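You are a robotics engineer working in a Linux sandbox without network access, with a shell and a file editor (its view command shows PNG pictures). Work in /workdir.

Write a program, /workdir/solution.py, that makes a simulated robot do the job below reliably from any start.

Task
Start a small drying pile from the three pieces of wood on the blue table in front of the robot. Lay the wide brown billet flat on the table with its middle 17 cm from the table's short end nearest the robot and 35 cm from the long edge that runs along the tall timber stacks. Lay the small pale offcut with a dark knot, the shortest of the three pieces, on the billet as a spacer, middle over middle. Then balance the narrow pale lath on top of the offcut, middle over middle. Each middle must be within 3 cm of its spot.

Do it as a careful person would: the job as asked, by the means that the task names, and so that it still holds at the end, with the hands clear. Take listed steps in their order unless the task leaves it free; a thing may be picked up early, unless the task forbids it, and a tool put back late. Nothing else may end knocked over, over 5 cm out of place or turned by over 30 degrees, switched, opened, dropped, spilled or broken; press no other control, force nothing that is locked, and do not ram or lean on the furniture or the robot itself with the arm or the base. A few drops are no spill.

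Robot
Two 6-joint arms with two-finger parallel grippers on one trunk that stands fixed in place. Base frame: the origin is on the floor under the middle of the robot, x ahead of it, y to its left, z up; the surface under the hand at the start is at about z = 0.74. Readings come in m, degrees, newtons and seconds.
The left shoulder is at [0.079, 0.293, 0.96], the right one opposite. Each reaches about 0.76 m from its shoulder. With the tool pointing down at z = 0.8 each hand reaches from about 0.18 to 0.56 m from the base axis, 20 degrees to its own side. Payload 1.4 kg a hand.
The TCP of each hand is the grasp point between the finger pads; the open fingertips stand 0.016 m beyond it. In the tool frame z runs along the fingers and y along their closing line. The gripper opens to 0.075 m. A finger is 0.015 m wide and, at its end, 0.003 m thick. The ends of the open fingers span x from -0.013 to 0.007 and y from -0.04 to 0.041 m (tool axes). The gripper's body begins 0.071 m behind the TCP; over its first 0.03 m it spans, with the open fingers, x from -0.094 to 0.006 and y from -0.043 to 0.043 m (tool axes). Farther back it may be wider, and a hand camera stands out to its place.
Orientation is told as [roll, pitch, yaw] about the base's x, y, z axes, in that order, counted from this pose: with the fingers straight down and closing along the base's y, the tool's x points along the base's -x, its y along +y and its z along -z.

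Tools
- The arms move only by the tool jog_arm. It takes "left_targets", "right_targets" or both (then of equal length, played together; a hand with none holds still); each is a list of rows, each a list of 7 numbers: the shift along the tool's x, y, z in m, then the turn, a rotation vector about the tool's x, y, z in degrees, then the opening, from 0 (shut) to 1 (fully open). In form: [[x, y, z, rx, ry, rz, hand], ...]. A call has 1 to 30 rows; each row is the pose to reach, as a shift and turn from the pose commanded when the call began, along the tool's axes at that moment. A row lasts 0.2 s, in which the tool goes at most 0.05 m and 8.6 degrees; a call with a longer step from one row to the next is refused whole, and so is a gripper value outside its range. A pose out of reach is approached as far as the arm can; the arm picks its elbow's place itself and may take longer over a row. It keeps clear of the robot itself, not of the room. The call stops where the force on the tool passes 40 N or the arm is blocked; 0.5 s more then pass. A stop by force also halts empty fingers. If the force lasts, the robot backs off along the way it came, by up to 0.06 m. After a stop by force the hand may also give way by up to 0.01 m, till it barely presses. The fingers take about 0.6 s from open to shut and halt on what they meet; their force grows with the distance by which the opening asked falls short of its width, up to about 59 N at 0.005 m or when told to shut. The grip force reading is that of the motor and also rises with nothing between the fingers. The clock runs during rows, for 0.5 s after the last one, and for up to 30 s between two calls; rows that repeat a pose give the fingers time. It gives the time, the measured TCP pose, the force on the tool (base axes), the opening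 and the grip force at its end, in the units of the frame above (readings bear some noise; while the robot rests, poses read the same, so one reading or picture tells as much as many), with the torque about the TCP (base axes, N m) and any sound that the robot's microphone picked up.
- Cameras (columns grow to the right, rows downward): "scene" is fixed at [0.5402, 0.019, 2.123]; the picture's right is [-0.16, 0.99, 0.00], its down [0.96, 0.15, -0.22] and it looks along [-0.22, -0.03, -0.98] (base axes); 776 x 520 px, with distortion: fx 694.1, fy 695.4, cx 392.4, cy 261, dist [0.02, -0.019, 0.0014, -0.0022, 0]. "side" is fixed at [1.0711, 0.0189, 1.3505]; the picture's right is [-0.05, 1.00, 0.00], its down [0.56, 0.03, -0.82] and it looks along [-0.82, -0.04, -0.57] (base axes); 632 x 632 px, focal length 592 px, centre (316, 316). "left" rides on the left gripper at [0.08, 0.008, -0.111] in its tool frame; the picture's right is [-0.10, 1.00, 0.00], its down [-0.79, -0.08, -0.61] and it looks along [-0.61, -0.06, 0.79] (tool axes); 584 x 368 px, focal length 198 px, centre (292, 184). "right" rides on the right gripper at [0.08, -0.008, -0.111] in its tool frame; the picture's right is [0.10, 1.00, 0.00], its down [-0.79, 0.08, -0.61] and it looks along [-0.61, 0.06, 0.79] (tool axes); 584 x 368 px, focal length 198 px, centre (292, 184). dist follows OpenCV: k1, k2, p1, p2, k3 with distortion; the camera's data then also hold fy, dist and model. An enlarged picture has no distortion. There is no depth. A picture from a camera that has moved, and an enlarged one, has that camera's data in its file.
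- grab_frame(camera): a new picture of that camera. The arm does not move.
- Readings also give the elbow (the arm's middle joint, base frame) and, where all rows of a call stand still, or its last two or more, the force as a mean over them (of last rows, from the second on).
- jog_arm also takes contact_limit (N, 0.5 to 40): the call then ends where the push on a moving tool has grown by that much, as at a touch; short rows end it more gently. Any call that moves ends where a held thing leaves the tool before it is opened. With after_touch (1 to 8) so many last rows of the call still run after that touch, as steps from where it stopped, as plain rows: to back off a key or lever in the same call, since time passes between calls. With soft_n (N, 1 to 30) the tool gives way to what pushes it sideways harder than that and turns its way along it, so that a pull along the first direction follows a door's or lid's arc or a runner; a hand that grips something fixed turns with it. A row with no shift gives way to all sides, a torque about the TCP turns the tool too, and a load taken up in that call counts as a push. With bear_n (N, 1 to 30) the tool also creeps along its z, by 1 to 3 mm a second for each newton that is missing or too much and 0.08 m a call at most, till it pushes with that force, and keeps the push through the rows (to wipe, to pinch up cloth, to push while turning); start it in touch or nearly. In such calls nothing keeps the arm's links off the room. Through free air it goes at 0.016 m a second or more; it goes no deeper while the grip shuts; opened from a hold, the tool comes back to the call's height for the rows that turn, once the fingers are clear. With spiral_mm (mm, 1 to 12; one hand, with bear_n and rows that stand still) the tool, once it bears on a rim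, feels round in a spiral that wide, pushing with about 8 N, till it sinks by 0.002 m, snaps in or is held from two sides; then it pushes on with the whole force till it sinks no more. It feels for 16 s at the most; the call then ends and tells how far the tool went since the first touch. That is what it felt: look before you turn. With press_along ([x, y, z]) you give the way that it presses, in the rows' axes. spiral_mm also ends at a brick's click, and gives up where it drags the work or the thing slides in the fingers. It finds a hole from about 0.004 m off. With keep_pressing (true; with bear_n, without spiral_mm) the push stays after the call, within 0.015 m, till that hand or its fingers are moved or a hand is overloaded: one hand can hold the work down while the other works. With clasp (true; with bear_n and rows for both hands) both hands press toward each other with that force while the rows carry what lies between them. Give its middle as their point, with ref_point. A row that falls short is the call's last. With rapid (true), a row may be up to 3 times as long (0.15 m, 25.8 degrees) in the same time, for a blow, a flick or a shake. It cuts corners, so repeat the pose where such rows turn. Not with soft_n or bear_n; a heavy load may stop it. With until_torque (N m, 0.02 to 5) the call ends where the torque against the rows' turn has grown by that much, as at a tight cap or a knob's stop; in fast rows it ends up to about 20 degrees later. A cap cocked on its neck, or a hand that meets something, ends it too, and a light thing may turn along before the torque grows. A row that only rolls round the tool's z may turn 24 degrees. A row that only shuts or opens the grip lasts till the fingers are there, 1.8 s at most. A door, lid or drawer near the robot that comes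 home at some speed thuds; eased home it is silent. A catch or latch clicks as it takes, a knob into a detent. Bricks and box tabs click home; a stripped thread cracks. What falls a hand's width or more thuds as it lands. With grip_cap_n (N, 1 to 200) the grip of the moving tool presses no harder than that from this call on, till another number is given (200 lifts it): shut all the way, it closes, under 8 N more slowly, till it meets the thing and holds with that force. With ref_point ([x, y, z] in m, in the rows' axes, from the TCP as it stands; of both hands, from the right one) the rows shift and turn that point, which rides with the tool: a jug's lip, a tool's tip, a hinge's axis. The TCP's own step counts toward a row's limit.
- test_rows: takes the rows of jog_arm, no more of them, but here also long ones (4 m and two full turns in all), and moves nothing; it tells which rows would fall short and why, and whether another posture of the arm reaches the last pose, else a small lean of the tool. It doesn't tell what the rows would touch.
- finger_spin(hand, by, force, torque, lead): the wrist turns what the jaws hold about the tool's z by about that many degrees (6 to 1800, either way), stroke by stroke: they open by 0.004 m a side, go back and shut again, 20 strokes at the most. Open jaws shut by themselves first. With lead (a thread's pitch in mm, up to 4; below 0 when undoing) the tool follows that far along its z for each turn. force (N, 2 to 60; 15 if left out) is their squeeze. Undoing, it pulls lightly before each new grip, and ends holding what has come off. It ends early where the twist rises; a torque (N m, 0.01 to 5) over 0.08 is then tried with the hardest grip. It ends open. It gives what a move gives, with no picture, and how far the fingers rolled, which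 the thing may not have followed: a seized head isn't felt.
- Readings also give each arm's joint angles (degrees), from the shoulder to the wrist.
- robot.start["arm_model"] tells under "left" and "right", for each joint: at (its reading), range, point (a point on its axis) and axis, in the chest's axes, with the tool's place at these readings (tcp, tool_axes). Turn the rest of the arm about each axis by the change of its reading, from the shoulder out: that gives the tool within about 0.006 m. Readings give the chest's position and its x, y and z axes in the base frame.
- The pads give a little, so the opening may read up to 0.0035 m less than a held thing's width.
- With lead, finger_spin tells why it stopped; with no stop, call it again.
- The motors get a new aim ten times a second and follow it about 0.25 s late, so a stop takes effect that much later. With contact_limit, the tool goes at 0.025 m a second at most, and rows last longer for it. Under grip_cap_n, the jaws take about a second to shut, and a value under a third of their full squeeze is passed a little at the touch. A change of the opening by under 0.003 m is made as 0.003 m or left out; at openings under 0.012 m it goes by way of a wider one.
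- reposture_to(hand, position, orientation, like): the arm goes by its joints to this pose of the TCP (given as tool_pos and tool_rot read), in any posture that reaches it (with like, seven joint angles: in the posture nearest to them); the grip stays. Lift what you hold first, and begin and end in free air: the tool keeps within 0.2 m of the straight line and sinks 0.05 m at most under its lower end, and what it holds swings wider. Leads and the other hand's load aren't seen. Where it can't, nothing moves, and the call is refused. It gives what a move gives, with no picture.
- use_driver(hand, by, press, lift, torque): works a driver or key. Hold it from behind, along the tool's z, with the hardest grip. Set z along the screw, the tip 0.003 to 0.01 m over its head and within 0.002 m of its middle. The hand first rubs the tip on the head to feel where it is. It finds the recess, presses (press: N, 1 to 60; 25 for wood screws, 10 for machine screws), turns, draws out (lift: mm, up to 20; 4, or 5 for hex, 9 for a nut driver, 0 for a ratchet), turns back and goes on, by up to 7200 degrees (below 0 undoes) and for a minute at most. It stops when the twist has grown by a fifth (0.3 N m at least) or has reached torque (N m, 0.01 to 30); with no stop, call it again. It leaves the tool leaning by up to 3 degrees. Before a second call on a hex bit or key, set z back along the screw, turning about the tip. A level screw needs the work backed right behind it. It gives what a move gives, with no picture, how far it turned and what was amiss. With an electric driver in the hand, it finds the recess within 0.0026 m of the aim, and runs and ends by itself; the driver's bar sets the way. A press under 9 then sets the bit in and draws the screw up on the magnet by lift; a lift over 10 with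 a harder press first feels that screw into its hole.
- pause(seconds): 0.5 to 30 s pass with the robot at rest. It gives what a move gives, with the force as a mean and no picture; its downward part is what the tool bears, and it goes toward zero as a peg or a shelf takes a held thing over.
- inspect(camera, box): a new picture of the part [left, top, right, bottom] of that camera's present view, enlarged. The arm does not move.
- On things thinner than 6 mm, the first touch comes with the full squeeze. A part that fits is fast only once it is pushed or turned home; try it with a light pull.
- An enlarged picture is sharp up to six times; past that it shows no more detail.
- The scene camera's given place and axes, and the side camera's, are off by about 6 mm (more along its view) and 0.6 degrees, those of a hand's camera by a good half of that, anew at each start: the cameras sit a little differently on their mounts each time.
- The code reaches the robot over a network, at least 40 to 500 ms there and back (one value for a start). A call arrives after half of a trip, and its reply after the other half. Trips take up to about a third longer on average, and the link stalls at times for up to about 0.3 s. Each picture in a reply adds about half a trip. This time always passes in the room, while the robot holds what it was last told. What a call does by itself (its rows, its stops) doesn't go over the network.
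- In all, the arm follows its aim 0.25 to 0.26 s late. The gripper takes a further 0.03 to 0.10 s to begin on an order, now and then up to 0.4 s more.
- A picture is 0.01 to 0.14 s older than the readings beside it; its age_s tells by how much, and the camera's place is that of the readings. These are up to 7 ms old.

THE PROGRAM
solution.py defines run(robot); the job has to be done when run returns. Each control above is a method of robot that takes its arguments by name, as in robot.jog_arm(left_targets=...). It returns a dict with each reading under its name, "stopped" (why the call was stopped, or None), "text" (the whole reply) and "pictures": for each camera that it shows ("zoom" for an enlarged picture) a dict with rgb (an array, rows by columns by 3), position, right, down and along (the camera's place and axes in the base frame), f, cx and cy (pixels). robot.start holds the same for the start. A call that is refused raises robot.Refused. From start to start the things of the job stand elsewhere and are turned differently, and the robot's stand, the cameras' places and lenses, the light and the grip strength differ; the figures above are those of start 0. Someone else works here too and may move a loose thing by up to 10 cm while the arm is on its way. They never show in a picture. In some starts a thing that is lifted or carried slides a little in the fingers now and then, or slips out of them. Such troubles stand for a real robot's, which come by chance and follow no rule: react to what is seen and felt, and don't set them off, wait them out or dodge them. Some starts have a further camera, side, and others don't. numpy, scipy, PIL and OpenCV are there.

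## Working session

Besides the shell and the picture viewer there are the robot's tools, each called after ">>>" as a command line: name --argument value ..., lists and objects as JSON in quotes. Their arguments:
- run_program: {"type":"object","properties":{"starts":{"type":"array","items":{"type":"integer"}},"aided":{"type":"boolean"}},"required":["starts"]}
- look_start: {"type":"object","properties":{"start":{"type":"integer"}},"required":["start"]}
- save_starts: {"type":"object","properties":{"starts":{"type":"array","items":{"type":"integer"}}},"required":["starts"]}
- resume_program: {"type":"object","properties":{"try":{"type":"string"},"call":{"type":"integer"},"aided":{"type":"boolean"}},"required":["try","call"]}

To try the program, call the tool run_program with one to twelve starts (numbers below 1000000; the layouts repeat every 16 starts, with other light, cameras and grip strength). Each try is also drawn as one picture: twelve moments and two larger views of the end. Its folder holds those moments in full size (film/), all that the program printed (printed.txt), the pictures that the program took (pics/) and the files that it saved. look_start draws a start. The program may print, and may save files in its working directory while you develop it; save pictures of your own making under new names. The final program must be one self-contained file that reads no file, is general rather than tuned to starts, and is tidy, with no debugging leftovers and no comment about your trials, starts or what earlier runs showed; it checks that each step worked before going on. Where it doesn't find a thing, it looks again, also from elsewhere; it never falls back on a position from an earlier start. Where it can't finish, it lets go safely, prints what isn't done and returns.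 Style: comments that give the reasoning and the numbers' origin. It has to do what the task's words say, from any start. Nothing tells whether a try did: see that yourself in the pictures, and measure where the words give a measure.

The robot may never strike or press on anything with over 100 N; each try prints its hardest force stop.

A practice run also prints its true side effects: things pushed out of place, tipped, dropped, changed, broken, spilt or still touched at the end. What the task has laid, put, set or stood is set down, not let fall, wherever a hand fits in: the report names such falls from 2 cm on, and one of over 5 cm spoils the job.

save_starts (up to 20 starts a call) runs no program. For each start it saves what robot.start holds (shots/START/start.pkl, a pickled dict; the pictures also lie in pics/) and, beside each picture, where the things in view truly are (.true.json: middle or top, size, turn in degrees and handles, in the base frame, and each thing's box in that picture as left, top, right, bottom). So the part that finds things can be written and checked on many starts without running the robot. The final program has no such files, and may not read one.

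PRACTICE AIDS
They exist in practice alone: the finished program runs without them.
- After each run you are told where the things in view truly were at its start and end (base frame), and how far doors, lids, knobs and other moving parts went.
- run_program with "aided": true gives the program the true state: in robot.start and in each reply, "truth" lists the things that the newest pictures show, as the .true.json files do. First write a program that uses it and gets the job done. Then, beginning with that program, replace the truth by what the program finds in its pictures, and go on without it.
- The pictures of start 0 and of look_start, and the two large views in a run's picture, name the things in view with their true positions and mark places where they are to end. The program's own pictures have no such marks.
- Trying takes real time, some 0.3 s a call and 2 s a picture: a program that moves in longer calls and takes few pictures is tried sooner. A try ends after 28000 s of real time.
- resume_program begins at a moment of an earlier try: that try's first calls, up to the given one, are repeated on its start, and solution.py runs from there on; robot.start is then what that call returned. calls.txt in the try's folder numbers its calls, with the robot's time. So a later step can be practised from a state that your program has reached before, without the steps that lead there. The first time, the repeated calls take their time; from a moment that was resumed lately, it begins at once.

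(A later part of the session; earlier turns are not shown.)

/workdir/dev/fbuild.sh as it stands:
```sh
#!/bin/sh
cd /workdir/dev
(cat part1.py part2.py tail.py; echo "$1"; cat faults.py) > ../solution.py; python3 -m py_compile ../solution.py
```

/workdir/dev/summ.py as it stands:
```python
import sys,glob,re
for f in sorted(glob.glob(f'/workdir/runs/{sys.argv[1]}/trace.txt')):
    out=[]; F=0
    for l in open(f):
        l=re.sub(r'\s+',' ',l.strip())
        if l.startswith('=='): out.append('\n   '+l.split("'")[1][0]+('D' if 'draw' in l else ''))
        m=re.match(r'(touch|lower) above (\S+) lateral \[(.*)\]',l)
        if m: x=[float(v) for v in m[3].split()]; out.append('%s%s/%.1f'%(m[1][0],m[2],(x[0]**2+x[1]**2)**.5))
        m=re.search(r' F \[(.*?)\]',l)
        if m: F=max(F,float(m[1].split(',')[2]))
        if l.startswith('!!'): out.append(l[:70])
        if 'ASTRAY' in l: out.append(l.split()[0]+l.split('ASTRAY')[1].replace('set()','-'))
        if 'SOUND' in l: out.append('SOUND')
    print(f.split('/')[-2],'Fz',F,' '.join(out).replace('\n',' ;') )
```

>>> run_program --starts '[13000,13001,13002,13003,13004,13005,13006,13007]' --aided false

```text
start 13000: the program ran to its end; ended at 212 s after 192 calls; force stops 0; side effects: none; picture: runs/015_start13000/film.png
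truly, at the start (base frame, m): wide wooden billet middle [0.405, -0.008, 0.749], turned 180.0 degrees; far table top top [0.37, -0.08, 0.74], turned 90.0 degrees; wooden offcut middle [0.52, 0.179, 0.751], turned 90.0 degrees; short pale lath middle [0.69, -0.29, 0.751], turned 90.0 degrees
truly, at the end (base frame, m): wide wooden billet middle [0.374, -0.078, 0.749], turned 180.0 degrees; far table top top [0.37, -0.08, 0.74], turned 90.0 degrees; wooden offcut middle [0.375, -0.079, 0.77], turned 90.0 degrees; short pale lath middle [0.374, -0.073, 0.792], turned 180.0 degrees
carry billet right 0 0 0; carry offcut left 0 0 -10; carry lath right -0.2 0 -25; carry lath right 0 0 0; The pile stands.
clock 211.6

start 13001: the program ran to its end; ended at 195 s after 161 calls; force stops 0; side effects: none; picture: runs/015_start13001/film.png
truly, at the start (base frame, m): wide wooden billet middle [0.186, -0.086, 0.749], turned 180.0 degrees; far table top top [0.32, -0.08, 0.74], turned 90.0 degrees; wooden offcut middle [0.332, 0.193, 0.751], turned 90.0 degrees; short pale lath middle [0.346, -0.366, 0.751], turned 90.0 degrees
truly, at the end (base frame, m): wide wooden billet middle [0.321, -0.075, 0.749], turned -160.0 degrees; far table top top [0.32, -0.08, 0.74], turned 90.0 degrees; wooden offcut middle [0.321, -0.073, 0.77], turned 109.0 degrees; short pale lath middle [0.322, -0.071, 0.792], turned -160.0 degrees
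draw billet right draw 10; carry billet right 0 0 0; carry offcut left 0 0 0; carry lath right 0 0 0; The pile stands.
clock 194.5

start 13002: the program ran to its end; ended at 195 s after 148 calls; force stops 0; side effects: none; picture: runs/015_start13002/film.png
truly, at the start (base frame, m): wide wooden billet middle [0.34, 0.1, 0.749], turned -180.0 degrees; far table top top [0.47, 0.02, 0.74], turned 90.0 degrees; wooden offcut middle [0.463, 0.282, 0.751], turned 90.0 degrees; short pale lath middle [0.609, -0.277, 0.751], turned 90.0 degrees
truly, at the end (base frame, m): wide wooden billet middle [0.47, 0.02, 0.749], turned -155.0 degrees; far table top top [0.47, 0.02, 0.74], turned 90.0 degrees; wooden offcut middle [0.473, 0.019, 0.77], turned 114.0 degrees; short pale lath middle [0.473, 0.021, 0.792], turned -170.0 degrees
carry billet left 0 180 -18; carry offcut left 0 0 -18; carry lath right 0 0 -25; The pile stands.
clock 194.1

start 13003: the program ran to its end; ended at 187 s after 172 calls; force stops 0; side effects: none; picture: runs/015_start13003/film.png
truly, at the start (base frame, m): wide wooden billet middle [0.241, 0.027, 0.749], turned 180.0 degrees; far table top top [0.37, -0.08, 0.74], turned 90.0 degrees; wooden offcut middle [0.456, 0.238, 0.751], turned 90.0 degrees; short pale lath middle [0.505, -0.358, 0.751], turned 90.0 degrees
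truly, at the end (base frame, m): wide wooden billet middle [0.372, -0.074, 0.749], turned 180.0 degrees; far table top top [0.37, -0.08, 0.74], turned 90.0 degrees; wooden offcut middle [0.372, -0.075, 0.77], turned 89.0 degrees; short pale lath middle [0.372, -0.072, 0.792], turned 180.0 degrees
carry billet right 0 0 0; carry offcut left 0 0 -10; carry lath right 0 0 0; The pile stands.
clock 186.6

start 13004: the program ran to its end; ended at 169 s after 135 calls; force stops 0; side effects: none; picture: runs/015_start13004/film.png
truly, at the start (base frame, m): wide wooden billet middle [0.261, -0.041, 0.749], turned -180.0 degrees; far table top top [0.37, -0.08, 0.74], turned 90.0 degrees; wooden offcut middle [0.294, 0.219, 0.751], turned 90.0 degrees; short pale lath middle [0.444, -0.393, 0.751], turned 90.0 degrees
truly, at the end (base frame, m): wide wooden billet middle [0.371, -0.073, 0.749], turned -180.0 degrees; far table top top [0.37, -0.08, 0.74], turned 90.0 degrees; wooden offcut middle [0.372, -0.072, 0.77], turned 120.0 degrees; short pale lath middle [0.37, -0.068, 0.792], turned -180.0 degrees
carry billet right 0 0 0; carry offcut left 0 0 0; carry lath right 0 0 0; The pile stands.
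clock 168.2

start 13005: the program ran to its end; ended at 204 s after 147 calls; force stops 0; side effects: none; picture: runs/015_start13005/film.png
truly, at the start (base frame, m): wide wooden billet middle [0.317, -0.018, 0.749], turned -180.0 degrees; far table top top [0.42, -0.03, 0.74], turned 90.0 degrees; wooden offcut middle [0.425, 0.264, 0.751], turned 90.0 degrees; short pale lath middle [0.569, -0.161, 0.751], turned 90.0 degrees
truly, at the end (base frame, m): wide wooden billet middle [0.422, -0.026, 0.749], turned 140.0 degrees; far table top top [0.42, -0.03, 0.74], turned 90.0 degrees; wooden offcut middle [0.422, -0.03, 0.77], turned 50.0 degrees; short pale lath middle [0.423, -0.027, 0.792], turned 139.0 degrees
carry billet right 0 0 0; carry offcut left 0 0 -18; carry lath right 0 0 -18; The pile stands.
clock 203.5

start 13006: the program ran to its end; ended at 194 s after 141 calls; force stops 0; side effects: none; picture: runs/015_start13006/film.png
truly, at the start (base frame, m): wide wooden billet middle [0.241, -0.055, 0.749], turned 180.0 degrees; far table top top [0.37, -0.08, 0.74], turned 90.0 degrees; wooden offcut middle [0.341, 0.24, 0.751], turned 90.0 degrees; short pale lath middle [0.509, -0.394, 0.751], turned 90.0 degrees
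truly, at the end (base frame, m): wide wooden billet middle [0.371, -0.073, 0.749], turned 180.0 degrees; far table top top [0.37, -0.08, 0.74], turned 90.0 degrees; wooden offcut middle [0.372, -0.078, 0.77], turned 89.0 degrees; short pale lath middle [0.376, -0.079, 0.792], turned 180.0 degrees
carry billet left 0 180 -10; carry offcut left 0 0 -10; carry lath right 0 0 -10; The pile stands.
clock 193.0

start 13007: the program ran to its end; ended at 206 s after 168 calls; force stops 0; side effects: none; picture: runs/015_start13007/film.png
truly, at the start (base frame, m): wide wooden billet middle [0.235, -0.031, 0.749], turned 180.0 degrees; far table top top [0.37, -0.08, 0.74], turned 90.0 degrees; wooden offcut middle [0.433, 0.197, 0.751], turned 90.0 degrees; short pale lath middle [0.518, -0.247, 0.751], turned 90.0 degrees
truly, at the end (base frame, m): wide wooden billet middle [0.373, -0.075, 0.749], turned 150.0 degrees; far table top top [0.37, -0.08, 0.74], turned 90.0 degrees; wooden offcut middle [0.373, -0.08, 0.77], turned 60.0 degrees; short pale lath middle [0.37, -0.08, 0.792], turned 151.0 degrees
draw billet left draw 10; carry billet right 0 0 0; carry offcut left 0 0 -18; carry lath right 0 0 -10; The pile stands.
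clock 205.5
```

View /workdir/runs/015_start13000/film.png

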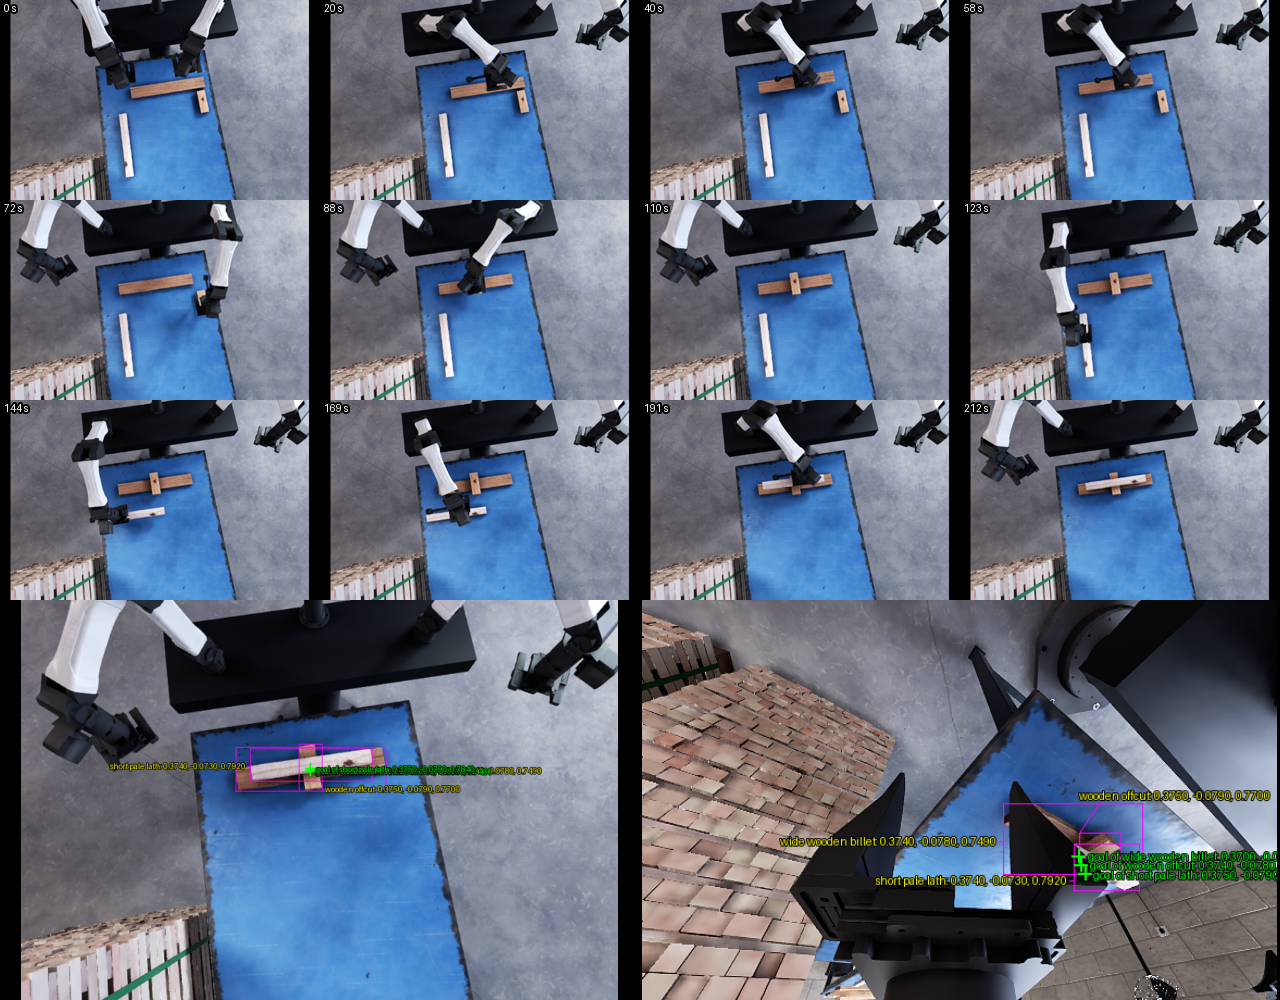

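```bash
cd /workdir/dev; python3 summ.py '015*'; ./fbuild.sh "FAULT='drop'; SEED=1; VICTIMS=['billet','offcut','lath']; WHEN=(0.2,0.95)"
```

```text
015_start13000 Fz 6.3  ;   b l-1.2/1.1 l1.3/1.3 t-4.2/1.5  ;   o l-4.4/1.2 l-0.8/0.9 t-0.4/0.4  ;   l l-1.4/1.9 l0.8/1.0 t-1.4/1.2  ;   l l-2.1/2.4 l-0.8/1.4 t-0.3/0.4
015_start13001 Fz 11.9  ;   bD t-2.3/0.9 look#5 [{'billet'}]  ;   b l1.5/0.6 l-0.8/1.9 t-0.8/1.3  ;   o l1.0/0.8 l1.3/4.4 t2.4/0.6  ;   l l-0.8/0.8 l-1.3/0.4 t-0.5/2.3
015_start13002 Fz 6.2  ;   b l0.1/0.5 l-1.7/0.8 t0.2/0.8  ;   o l-1.1/0.2 l0.8/0.1 t0.7/0.1  ;   l l0.5/0.7 l-3.3/0.2 t-4.4/1.6
015_start13003 Fz 5.5  ;   b l34.1/3.9 l10.6/3.9 l-1.5/0.4 l-1.6/0.9 t-0.6/0.7  ;   o l1.3/3.5 l0.2/0.6 t0.2/0.9  ;   l l-1.9/3.8 l0.2/0.9 t-1.2/0.4
015_start13004 Fz 5.5  ;   b l-0.1/0.8 l-3.5/1.1 t-0.8/0.7  ;   o l-0.9/0.9 l-1.5/2.0 t1.3/1.5  ;   l l-1.2/0.5 l0.0/2.6 t3.6/1.7
015_start13005 Fz 5.6  ;   b l1.5/1.1 l-2.8/2.1 t0.6/0.5  ;   o l0.6/2.0 l0.2/0.6 t-0.0/0.8  ;   l l0.9/1.2 l-2.5/1.7 t1.4/3.1
015_start13006 Fz 6.0  ;   b l1.2/0.4 l-0.2/0.2 t-0.7/0.7  ;   o l0.9/0.6 l-1.8/0.5 t1.5/0.8  ;   l l1.4/0.2 l-2.2/2.4 t0.4/1.0
015_start13007 Fz 11.6  ;   bD t-2.4/0.3  ;   b l-1.7/1.6 l-1.0/0.4 t-2.2/0.9  ;   o l-0.3/0.6 l-1.2/0.5 t-0.1/1.9  ;   l l0.1/1.4 l-3.9/2.5 t-0.8/0.3
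```

```bash
cd /workdir/dev; sed -n 1,60p ../runs/015_start13003/trace.txt | cut -c1-260
```

```text
   jog 4.6 l 13 [ 56.3 416.1  60.7] [ 0.1  0.4 29.8  1. ]  -> [256.8 528.6 932.5] [0.0, 0.3, -29.8] F [-3.0, -3.3, -1.5] w 0.075 0.1  
   jog 7.6 r 12 [  97.4 -360.4  -13.3] [  0.4   0.5 -29.9   1. ]  -> [ 259.8 -528.2  930.1] [-0.2, -0.1, 29.8] F [-4.3, 5.7, -2.1] w 0.075 0.1  
look#0 | b [231.  20. 749.] [-0.   0.  89.6] | o [446.6 229.2 751.5] [0.  0.  1.4] | l [ 492.4 -364.9  751. ] [-0.   0.  -0.3] 
look#1 l dhand [-5.1 -1.6 -7. ] [1.  0.5 0. ] drift [-5.1 -1.6 -7. ] [1.  0.5 0. ] | b [231.9  21.2 749. ] [ 0.  -0.  89.3] | l [ 492.7 -365.6  751. ] [ 0.  0. -0.] | o [446.2 228.8 751.5] [-0.  -0.   1.4] 
look#2 r dhand [-12.9 -10.6  -2.7] [-1.6  3.6  2.1] drift [-12.9 -10.6  -2.7] [-1.6  3.6  2.1] | b [231.8  22.7 749. ] [-0.  -0.  89.5] | l [ 494.2 -366.6  751. ] [ 0.  -0.  -0.7] | o [446.  229.8 751.5] [-0.   0.   1.3] 
== carry ('billet', 'right', 0, 0, 0) cost 1.8 [359.9 -79.7 749. ] 90
   jog 19.6 r 16 [-263.8  493.    66.2] [  2.1  -3.4 -57.6   1. ]  -> [240.4  28.7 864.9] [-3.2, -2.3, 87.4] F [-2.1, -5.3, -0.9] w 0.075 0.1  
look#3 r dhand [11.5 -0.1  0.8] [-0.  -1.2  0.3] drift [ -1.4 -10.6  -1.8] [-1.7  2.3  2.4] | b [230.5  20.3 749. ] [-0.  -0.  89.6] | l [ 492.4 -365.1  751. ] [-0.   0.  -0.2] | o [446.6 229.7 751.5] [0. 0. 1.] 
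   jog 21.9 r 5 [ 1.  13.9 68.7] [-1.   0.7  0.2  1. ]  -> [234.8  34.  799.7] [-2.5, -2.0, 87.6] F [0.6, -0.3, 2.1] w 0.075 0.2  
look#4 r dhand [ 1.9 -0.   0.2] [-0.  -0.1  0.1] drift [  0.5 -10.7  -1.6] [-1.7  2.3  2.5] | b [230.4  20.4 749. ] [-0.  -0.  89.5] | l [ 492.3 -365.1  751. ] [-0.   0.  -0.2] | o [446.5 229.8 751.5] [0.  0.  0.8] 
   jog 23.5 r 2 [3.  6.1 3.6] [-0.4  0.3  0.5  1. ]  -> [232.7  32.3 797. ] [-2.4, -1.7, 87.2] F [0.2, -1.8, 0.8] w 0.075 0.0  
   jog 24.2 r 2 [1.4 2.9 3.8] [-0.2 -0.1  0.2  1. ]  -> [231.6  32.1 795.9] [-2.4, -1.7, 87.2] F [1.3, 1.0, 1.6] w 0.075 0.0  
   jog 25.0 r 2 [1.2 1.8 3.9] [-0.2 -0.1  0.2  1. ]  -> [231.6  32.  795.9] [-2.4, -1.6, 87.2] F [1.1, 0.1, 1.7] w 0.075 0.0  
   jog 25.8 r 2 [1.1 1.8 3.9] [-0.2 -0.2  0.2  1. ]  -> [231.5  32.  795.8] [-2.4, -1.6, 87.2] F [0.0, -0.5, 1.5] w 0.075 0.1  
   jog 26.6 r 2 [1.1 1.7 3.9] [-0.2 -0.2  0.2  1. ]  -> [231.5  32.  795.8] [-2.4, -1.6, 87.2] F [0.8, -1.4, 1.6] w 0.075 0.0  
   jog 27.4 r 2 [1.1 1.7 3.9] [-0.2 -0.2  0.2  1. ]  -> [231.5  31.9 795.8] [-2.4, -1.6, 87.2] F [-0.1, -0.2, 0.8] w 0.075 0.1  
   jog 28.2 r 2 [1.  1.7 3.9] [-0.2 -0.2  0.2  1. ]  -> [231.4  31.9 795.7] [-2.4, -1.6, 87.2] F [-0.2, 0.3, 1.8] w 0.075 0.0  
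   jog 29.3 r 3 [-0.2 -0.3 -8. ] [0. 0. 0. 1.]  -> [229.7  27.2 797.1] [-2.0, -0.5, 87.2] F [0.5, -1.7, -0.8] w 0.075 0.1  
  lower above 34.1 lateral [-0.2 -3.9]
   jog 30.9 r 5 [ -0.2  -0.9 -25. ] [ 0. -0.  0.  1.]  -> [229.3  25.7 818.9] [-1.8, -0.1, 87.2] F [1.1, 0.8, -2.0] w 0.075 0.1  
look#5 r dhand [-0.1  0.  -0. ] [-0.  0.  0.] drift [  0.4 -10.7  -1.7] [-1.7  2.3  2.6] | b [230.8  20.5 749. ] [-0.  -0.  89.5] | l [ 492.3 -365.1  751. ] [-0.   0.  -0.2] | o [446.5 229.9 751.5] [0.  0.  0.7] 
   jog 32.5 r 2 [-5.7  0.3  4. ] [ 0.3 -1.6  0.3  1. ]  -> [231.4  33.7 817.4] [-2.4, -1.9, 87.2] F [1.0, 1.8, -0.6] w 0.075 0.1  
   jog 33.5 r 2 [2.7 1.  3.9] [-0.2  0.1  0.2  1. ]  -> [230.3  32.5 815. ] [-2.2, -2.0, 86.9] F [1.7, 2.9, -1.6] w 0.075 0.0  
   jog 34.4 r 2 [ 1.5 -0.   4. ] [ 0.   0.2 -0.1  1. ]  -> [229.8  31.2 811.4] [-2.2, -2.1, 86.9] F [2.2, 4.2, -0.4] w 0.075 0.2  
   jog 35.4 r 2 [ 0.1 -0.4  4. ] [ 0.   0.3 -0.1  1. ]  -> [229.8  31.2 810.5] [-2.3, -2.1, 86.9] F [0.5, -0.2, 0.8] w 0.075 0.1  
   jog 36.4 r 2 [ 0.1 -0.4  4. ] [-0.1  0.3 -0.1  1. ]  -> [231.1  32.8 809.7] [-2.4, -2.6, 86.9] F [-0.9, -0.7, 1.1] w 0.075 0.1  
   jog 37.4 r 2 [1.8 0.8 3.9] [-0.2  0.8 -0.1  1. ]  -> [230.1  31.1 805.5] [-2.1, -1.9, 86.9] F [-0.8, -0.2, 1.5] w 0.075 0.0  
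   jog 38.2 r 2 [ 0.  -0.1  4. ] [ 0.1  0.1 -0.1  1. ]  -> [230.1  31.  805.5] [-2.1, -1.9, 86.9] F [-0.4, -2.7, 1.3] w 0.075 0.1  
   jog 39.2 r 2 [-0.1 -0.1  4. ] [ 0.1  0.1 -0.1  1. ]  -> [229.3  28.9 799.3] [-2.0, -0.9, 87.0] F [-2.3, -3.6, 1.1] w 0.075 0.1  
   jog 40.2 r 2 [-2.3 -0.8  4.1] [ 0.2 -0.9  0.1  1. ]  -> [231.8  35.5 797.4] [-2.6, -2.4, 87.0] F [0.6, -1.3, 1.3] w 0.075 0.0  
   jog 41.1 r 2 [4.6 1.4 3.8] [-0.4  0.6  0.   1. ]  -> [230.4  31.5 792.7] [-2.4, -2.0, 86.9] F [0.0, 0.3, 1.8] w 0.075 0.1  
   jog 42.1 r 2 [0.5 0.2 4. ] [-0.2  0.2 -0.1  1. ]  -> [230.   29.6 787.7] [-2.1, -1.4, 86.9] F [-0.8, -1.9, 1.0] w 0.075 0.1  
   jog 43.1 r 2 [-1.5 -0.2  4. ] [ 0.1 -0.4 -0.1  1. ]  -> [231.1  32.2 785.8] [-2.1, -2.1, 87.3] F [-0.9, -2.4, 1.9] w 0.075 0.0  
   jog 44.1 r 2 [1.2 0.8 3.9] [0.1 0.3 0.3 1. ]  -> [230.2  30.5 782.1] [-2.0, -1.8, 86.9] F [0.5, -0.5, 1.4] w 0.075 0.0  
   jog 45.1 r 2 [-0.6 -0.   4. ] [ 0.2  0.  -0.1  1. ]  -> [230.6  31.7 777.9] [-2.3, -1.8, 87.1] F [0.0, -0.4, 1.3] w 0.075 0.1  
   jog 46.1 r 2 [0.7 0.3 4. ] [-0.1  0.   0.1  1. ]  -> [231.   32.1 773.7] [-2.3, -1.8, 87.0] F [-0.4, 0.5, 1.0] w 0.075 0.1  
   jog 47.0 r 2 [1.1 0.7 3.9] [-0.1  0.   0.   1. ]  -> [230.9  31.2 772.5] [-2.3, -1.8, 87.0] F [0.7, 0.8, 1.2] w 0.075 0.1  
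   jog 47.8 r 2 [0.2 0.7 4. ] [-0.1  0.   0.   1. ]  -> [230.9  31.2 772.5] [-2.3, -1.8, 87.0] F [-0.3, 1.1, 1.0] w 0.075 0.1  
   jog 48.6 r 2 [0.2 0.7 4. ] [-0.1  0.   0.   1. ]  -> [230.9  31.1 772.5] [-2.3, -1.7, 87.0] F [0.7, -0.2, 1.2] w 0.075 0.0  
   jog 49.4 r 2 [0.1 0.7 4. ] [-0.1 -0.1  0.   1. ]  -> [230.9  31.1 772.4] [-2.3, -1.7, 87.0] F [0.4, 0.4, 1.1] w 0.075 0.1  
   jog 50.2 r 2 [0.1 0.7 4. ] [-0.1 -0.1  0.   1. ]  -> [230.8  31.  772.4] [-2.3, -1.7, 87.0] F [0.3, 0.8, 1.1] w 0.075 0.0  
   jog 51.0 r 2 [-0.   0.6  4. ] [-0.1 -0.1  0.   1. ]  -> [230.8  31.  772.3] [-2.3, -1.7, 87.0] F [-0.8, -0.4, 1.0] w 0.075 0.1  
   jog 52.2 r 3 [-0.2 -0.3 -8. ] [ 0. -0. -0.  1.]  -> [228.8  27.6 773.2] [-2.0, -0.9, 87.0] F [0.4, 1.6, -1.5] w 0.075 0.0  
  lower above 10.6 lateral [-1.6 -3.6]
   jog 53.0 r 5 [ -0.4  -0.9 -25. ] [0. 0. 0. 1.]  -> [228.2  26.  774.2] [-1.8, -0.5, 87.0] F [0.8, 1.1, -1.7] w 0.075 0.1  
look#6 r dhand [-0.1  0.  -0.1] [-0.   0.   0.1] drift [  0.2 -10.7  -1.7] [-1.7  2.3  2.6] | b [231.   20.6 749. ] [-0.  -0.  89.5] | l [ 492.2 -365.1  751. ] [-0.   0.  -0.2] | o [446.5 229.9 751.5] [0.  0.  0.6] 
   jog 54.6 r 2 [-5.5 -0.6  4.1] [ 0.3 -1.2  0.2  1. ]  -> [230.   32.2 773.4] [-2.4, -2.0, 86.8] F [1.0, 1.8, 0.1] w 0.075 0.2  
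   jog 55.6 r 2 [ 1.1 -0.6  4. ] [-0.2  0.2 -0.1  1. ]  -> [230.7  32.  772.8] [-2.4, -2.0, 86.7] F [-0.4, -2.3, 0.5] w 0.075 0.2  
   jog 56.6 r 2 [0.9 0.1 4. ] [-0.2  0.2 -0.2  1. ]  -> [231.5  34.1 771.8] [-2.3, -2.7, 86.8] F [-0.2, -0.5, 1.0] w 0.075 0.2  
   jog 57.6 r 2 [3.1 0.8 3.8] [-0.1  0.9 -0.1  1. ]  -> [230.6  31.5 767.6] [-2.2, -1.9, 86.8] F [0.2, -0.6, 1.8] w 0.075 0.0  
   jog 58.6 r 2 [0.4 0.  4. ] [ 0.   0.1 -0.1  1. ]  -> [231.   30.9 764. ] [-2.1, -1.8, 86.9] F [-2.2, -3.8, 2.9] w 0.075 0.0  
   jog 59.6 r 2 [-0.2  0.4  3.3] [ 0.1 -0.   0.   1. ]  -> [230.4  31.  760.2] [-2.4, -1.6, 87.1] F [-0.8, -0.5, 0.7] w 0.075 0.1  
  lower above -1.5 lateral [-0.3 -0.2]
look#7 r dhand [ 0.5 -0.   0.1] [-0. -0. -0.] drift [  0.8 -10.7  -1.6] [-1.7  2.3  2.6] | b [230.7  20.6 749. ] [-0.  -0.  89.5] | l [ 492.4 -365.1  751. ] [-0.   0.  -0.2] | o [446.5 230.  751.5] [0.  0.  0.5] 
   jog 61.8 r 2 [0. 0. 0.] [0. 0. 0. 0.]  -> [230.4  30.5 759.9] [-2.1, -1.7, 87.1] F [0.3, -0.6, 1.6] w 0.0652 59.9  
   jog 63.4 r 5 [ -0.7  -0.9 -25. ] [-0. -0. -0.  0.]  -> [227.5  23.4 767.7] [-1.5, 0.0, 87.1] F [0.0, -0.1, -5.8] w 0.0652 60.0  
   jog 64.8 r 4 [ -7.2  -3.  -17.1] [ 0.6 -1.7  0.1  0. ]  -> [230.3  29.7 785.3] [-2.0, -1.2, 87.1] F [0.1, 1.4, -5.3] w 0.0652 59.7  
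look#8 r dhand [ 0.7  0.  -0.1] [-0. -0. -0.] drift [  1.5 -10.6  -1.7] [-1.7  2.3  2.6] | b [233.1  20.5 775.4] [ 0.1  0.2 89.6] | l [ 492.3 -365.1  751. ] [-0.   0.  -0.2] | o [446.5 230.  751.5] [0.  0.  0.3] 
   jog 68.6 r 13 [  93.7 -131.7    4.1] [ 0.1 -0.2 -0.1  0. ]  -> [356.  -66.8 790.3] [-2.5, -2.8, 86.9] F [-3.3, -2.8, -2.9] w 0.0652 59.9  
look#9 r dhand [-7.2  0.8 -0.7] [0.  0.1 0. ] drift [-5.7 -9.8 -2.4] [-1.7  2.4  2.6] | b [351.5 -70.5 779.5] [-0.3 -2.1 89.5] | l [ 492.3 -365.1  751. ] [-0.   0.  -0.2] | o [446.5 230.5 751.5] [0.  0.  0.3] 
```

>>> run_program --starts '[14000,14001,14002,14003,14004,14005,14006,14007,14008,14009]' --aided true

```text
start 14000: the program ran to its end; ended at 248 s after 193 calls; force stops 0; side effects: none; picture: runs/016_start14000/film.png
truly, at the start (base frame, m): wide wooden billet middle [0.228, 0.066, 0.749], turned -180.0 degrees; far table top top [0.37, -0.03, 0.74], turned 90.0 degrees; wooden offcut middle [0.412, 0.29, 0.751], turned 90.0 degrees; short pale lath middle [0.44, -0.293, 0.751], turned 90.0 degrees
truly, at the end (base frame, m): wide wooden billet middle [0.371, -0.023, 0.749], turned -180.0 degrees; far table top top [0.37, -0.03, 0.74], turned 90.0 degrees; wooden offcut middle [0.37, -0.028, 0.77], turned 90.0 degrees; short pale lath middle [0.37, -0.027, 0.792], turned -180.0 degrees
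victim billet
draw billet left draw 0; carry billet right 0 0 0; Setback: the billet has slipped out of the fingers.
carry billet left 0 180 0; carry offcut left 0 0 0; carry lath right 0 0 0; The pile stands.
clock 247.4

start 14001: the program ran to its end; ended at 221 s after 171 calls; force stops 0; side effects: none; picture: runs/016_start14001/film.png
truly, at the start (base frame, m): wide wooden billet middle [0.311, 0.023, 0.749], turned 180.0 degrees; far table top top [0.32, -0.08, 0.74], turned 90.0 degrees; wooden offcut middle [0.464, 0.176, 0.751], turned 90.0 degrees; short pale lath middle [0.456, -0.27, 0.751], turned 90.0 degrees
truly, at the end (base frame, m): wide wooden billet middle [0.321, -0.067, 0.749], turned 151.0 degrees; far table top top [0.32, -0.08, 0.74], turned 90.0 degrees; wooden offcut middle [0.333, -0.073, 0.77], turned 61.0 degrees; short pale lath middle [0.332, -0.072, 0.792], turned -29.0 degrees
victim lath
carry billet right 0 0 0; carry offcut left 0 0 0; carry lath right 0 0 0; Setback: the lath has slipped out of the fingers.
carry lath right 0 0 10; The pile stands.
clock 221.0

start 14002: the program ran to its end; ended at 289 s after 171 calls; force stops 0; side effects: none; picture: runs/016_start14002/film.png
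truly, at the start (base frame, m): wide wooden billet middle [0.271, -0.037, 0.749], turned 180.0 degrees; far table top top [0.37, -0.03, 0.74], turned 90.0 degrees; wooden offcut middle [0.341, 0.233, 0.751], turned 90.0 degrees; short pale lath middle [0.429, -0.297, 0.751], turned 90.0 degrees
truly, at the end (base frame, m): wide wooden billet middle [0.37, -0.025, 0.749], turned 155.0 degrees; far table top top [0.37, -0.03, 0.74], turned 90.0 degrees; wooden offcut middle [0.371, -0.025, 0.77], turned 65.0 degrees; short pale lath middle [0.368, -0.025, 0.792], turned 155.0 degrees
victim billet
carry billet left 0 180 0; Setback: the billet has slipped out of the fingers.
carry billet right 0 0 0; carry offcut left 0 0 0; carry lath right 0 0 0; The pile stands.
clock 288.4

start 14003: the program ran to its end; ended at 307 s after 189 calls; force stops 0; side effects: none; picture: runs/016_start14003/film.png
truly, at the start (base frame, m): wide wooden billet middle [0.235, -0.136, 0.749], turned 180.0 degrees; far table top top [0.37, -0.13, 0.74], turned 90.0 degrees; wooden offcut middle [0.261, 0.174, 0.751], turned 90.0 degrees; short pale lath middle [0.467, -0.302, 0.751], turned 90.0 degrees
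truly, at the end (base frame, m): wide wooden billet middle [0.371, -0.126, 0.749], turned 180.0 degrees; far table top top [0.37, -0.13, 0.74], turned 90.0 degrees; wooden offcut middle [0.372, -0.13, 0.77], turned 150.0 degrees; short pale lath middle [0.373, -0.126, 0.792], turned 15.0 degrees
victim lath
carry lath right 0 0 0; Setback: the lath has slipped out of the fingers.
draw billet right draw 10; carry billet right 0 0 0; carry offcut left 0 0 10; carry lath right 0 180 0; The pile stands.
clock 306.3

start 14004: the program ran to its end; ended at 240 s after 176 calls; force stops 0; side effects: wide wooden billet was let fall 5 cm into its place; picture: runs/016_start14004/film.png
truly, at the start (base frame, m): wide wooden billet middle [0.357, 0.035, 0.749], turned -180.0 degrees; far table top top [0.42, -0.03, 0.74], turned 90.0 degrees; wooden offcut middle [0.471, 0.266, 0.751], turned 90.0 degrees; short pale lath middle [0.538, -0.29, 0.751], turned 90.0 degrees
truly, at the end (base frame, m): wide wooden billet middle [0.425, -0.023, 0.749], turned 180.0 degrees; far table top top [0.42, -0.03, 0.74], turned 90.0 degrees; wooden offcut middle [0.427, -0.03, 0.77], turned 90.0 degrees; short pale lath middle [0.43, -0.028, 0.792], turned 180.0 degrees
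victim billet
carry billet right 0 0 0; Setback: the billet has slipped out of the fingers.
carry billet right 0 0 -10; carry offcut left 0 0 -10; carry lath right 0 0 -10; The pile stands.
clock 239.7

start 14005: the program ran to its end; ended at 225 s after 168 calls; force stops 0; side effects: none; picture: runs/016_start14005/film.png
truly, at the start (base frame, m): wide wooden billet middle [0.368, -0.003, 0.749], turned 180.0 degrees; far table top top [0.42, -0.08, 0.74], turned 90.0 degrees; wooden offcut middle [0.478, 0.229, 0.751], turned 90.0 degrees; short pale lath middle [0.527, -0.365, 0.751], turned 90.0 degrees
truly, at the end (base frame, m): wide wooden billet middle [0.42, -0.077, 0.749], turned 180.0 degrees; far table top top [0.42, -0.08, 0.74], turned 90.0 degrees; wooden offcut middle [0.424, -0.076, 0.77], turned 90.0 degrees; short pale lath middle [0.425, -0.075, 0.792], turned 180.0 degrees
victim lath
carry billet right 0 0 0; carry offcut left 0 0 -25; carry lath right 0 0 -10; Setback: the lath has slipped out of the fingers.
carry lath right 0 0 0; The pile stands.
clock 224.1

start 14006: the program ran to its end; ended at 251 s after 209 calls; force stops 0; side effects: none; picture: runs/016_start14006/film.png
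truly, at the start (base frame, m): wide wooden billet middle [0.248, -0.122, 0.749], turned 180.0 degrees; far table top top [0.37, -0.13, 0.74], turned 90.0 degrees; wooden offcut middle [0.313, 0.162, 0.751], turned 90.0 degrees; short pale lath middle [0.437, -0.423, 0.751], turned 90.0 degrees
truly, at the end (base frame, m): wide wooden billet middle [0.376, -0.122, 0.749], turned 180.0 degrees; far table top top [0.37, -0.13, 0.74], turned 90.0 degrees; wooden offcut middle [0.38, -0.118, 0.77], turned 60.0 degrees; short pale lath middle [0.38, -0.118, 0.792], turned 180.0 degrees
victim lath
carry billet right 0 0 0; carry offcut right 0 180 10; carry lath right 0 0 0; Setback: the lath has slipped out of the fingers.
carry lath right 0.2 0 0; carry lath right 0 0 -10; The pile stands.
clock 251.3

start 14007: the program ran to its end; ended at 263 s after 168 calls; force stops 0; side effects: none; picture: runs/016_start14007/film.png
truly, at the start (base frame, m): wide wooden billet middle [0.268, -0.035, 0.749], turned 180.0 degrees; far table top top [0.37, -0.08, 0.74], turned 90.0 degrees; wooden offcut middle [0.347, 0.237, 0.751], turned 90.0 degrees; short pale lath middle [0.515, -0.356, 0.751], turned 90.0 degrees
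truly, at the end (base frame, m): wide wooden billet middle [0.373, -0.068, 0.749], turned 180.0 degrees; far table top top [0.37, -0.08, 0.74], turned 90.0 degrees; wooden offcut middle [0.374, -0.073, 0.77], turned 89.0 degrees; short pale lath middle [0.373, -0.071, 0.792], turned 179.0 degrees
victim billet
carry billet right 0 0 0; Setback: the billet has slipped out of the fingers.
carry billet right 0 0 10; carry offcut left 0 0 -10; carry lath right 0 0 -10; The pile stands.
clock 262.4

start 14008: the program ran to its end; ended at 269 s after 217 calls; force stops 0; side effects: none; picture: runs/016_start14008/film.png
truly, at the start (base frame, m): wide wooden billet middle [0.405, -0.008, 0.749], turned 180.0 degrees; far table top top [0.37, -0.08, 0.74], turned 90.0 degrees; wooden offcut middle [0.52, 0.179, 0.751], turned 90.0 degrees; short pale lath middle [0.69, -0.29, 0.751], turned 90.0 degrees
truly, at the end (base frame, m): wide wooden billet middle [0.372, -0.074, 0.749], turned -180.0 degrees; far table top top [0.37, -0.08, 0.74], turned 90.0 degrees; wooden offcut middle [0.374, -0.081, 0.77], turned 90.0 degrees; short pale lath middle [0.371, -0.081, 0.792], turned -180.0 degrees
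victim offcut
carry billet right 0 0 0; carry offcut left 0 0 -10; Setback: the offcut has slipped out of the fingers.
carry offcut left 0 0 -18; carry lath right -0.2 0 -25; carry lath right 0 0 0; The pile stands.
clock 268.3

start 14009: the program ran to its end; ended at 507 s after 332 calls; force stops 0; side effects: none; picture: runs/016_start14009/film.png
truly, at the start (base frame, m): wide wooden billet middle [0.186, -0.086, 0.749], turned 180.0 degrees; far table top top [0.32, -0.08, 0.74], turned 90.0 degrees; wooden offcut middle [0.332, 0.193, 0.751], turned 90.0 degrees; short pale lath middle [0.346, -0.366, 0.751], turned 90.0 degrees
truly, at the end (base frame, m): wide wooden billet middle [0.354, -0.082, 0.749], turned 180.0 degrees; far table top top [0.32, -0.08, 0.74], turned 90.0 degrees; wooden offcut middle [0.355, -0.086, 0.77], turned 90.0 degrees; short pale lath middle [0.354, -0.084, 0.792], turned -180.0 degrees
victim billet
draw billet left draw 10; Setback: not where it should be: billet, lath, offcut.
carry offcut left 0 0 0; draw billet left draw 0; draw billet left draw 0; Setback: the left arm stopped: stopped in row 1 (left hand): the arm was blocked (hand on something outside); the commanded pose is now the measured one.
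draw billet left draw 10; carry billet right 0 0 0; Setback: the billet has slipped out of the fingers.
carry billet right 0 0 -10; carry offcut left 0 0 -10; carry lath right 0 0 0; carry lath right 0 0 0; The pile stands.
clock 506.0
```

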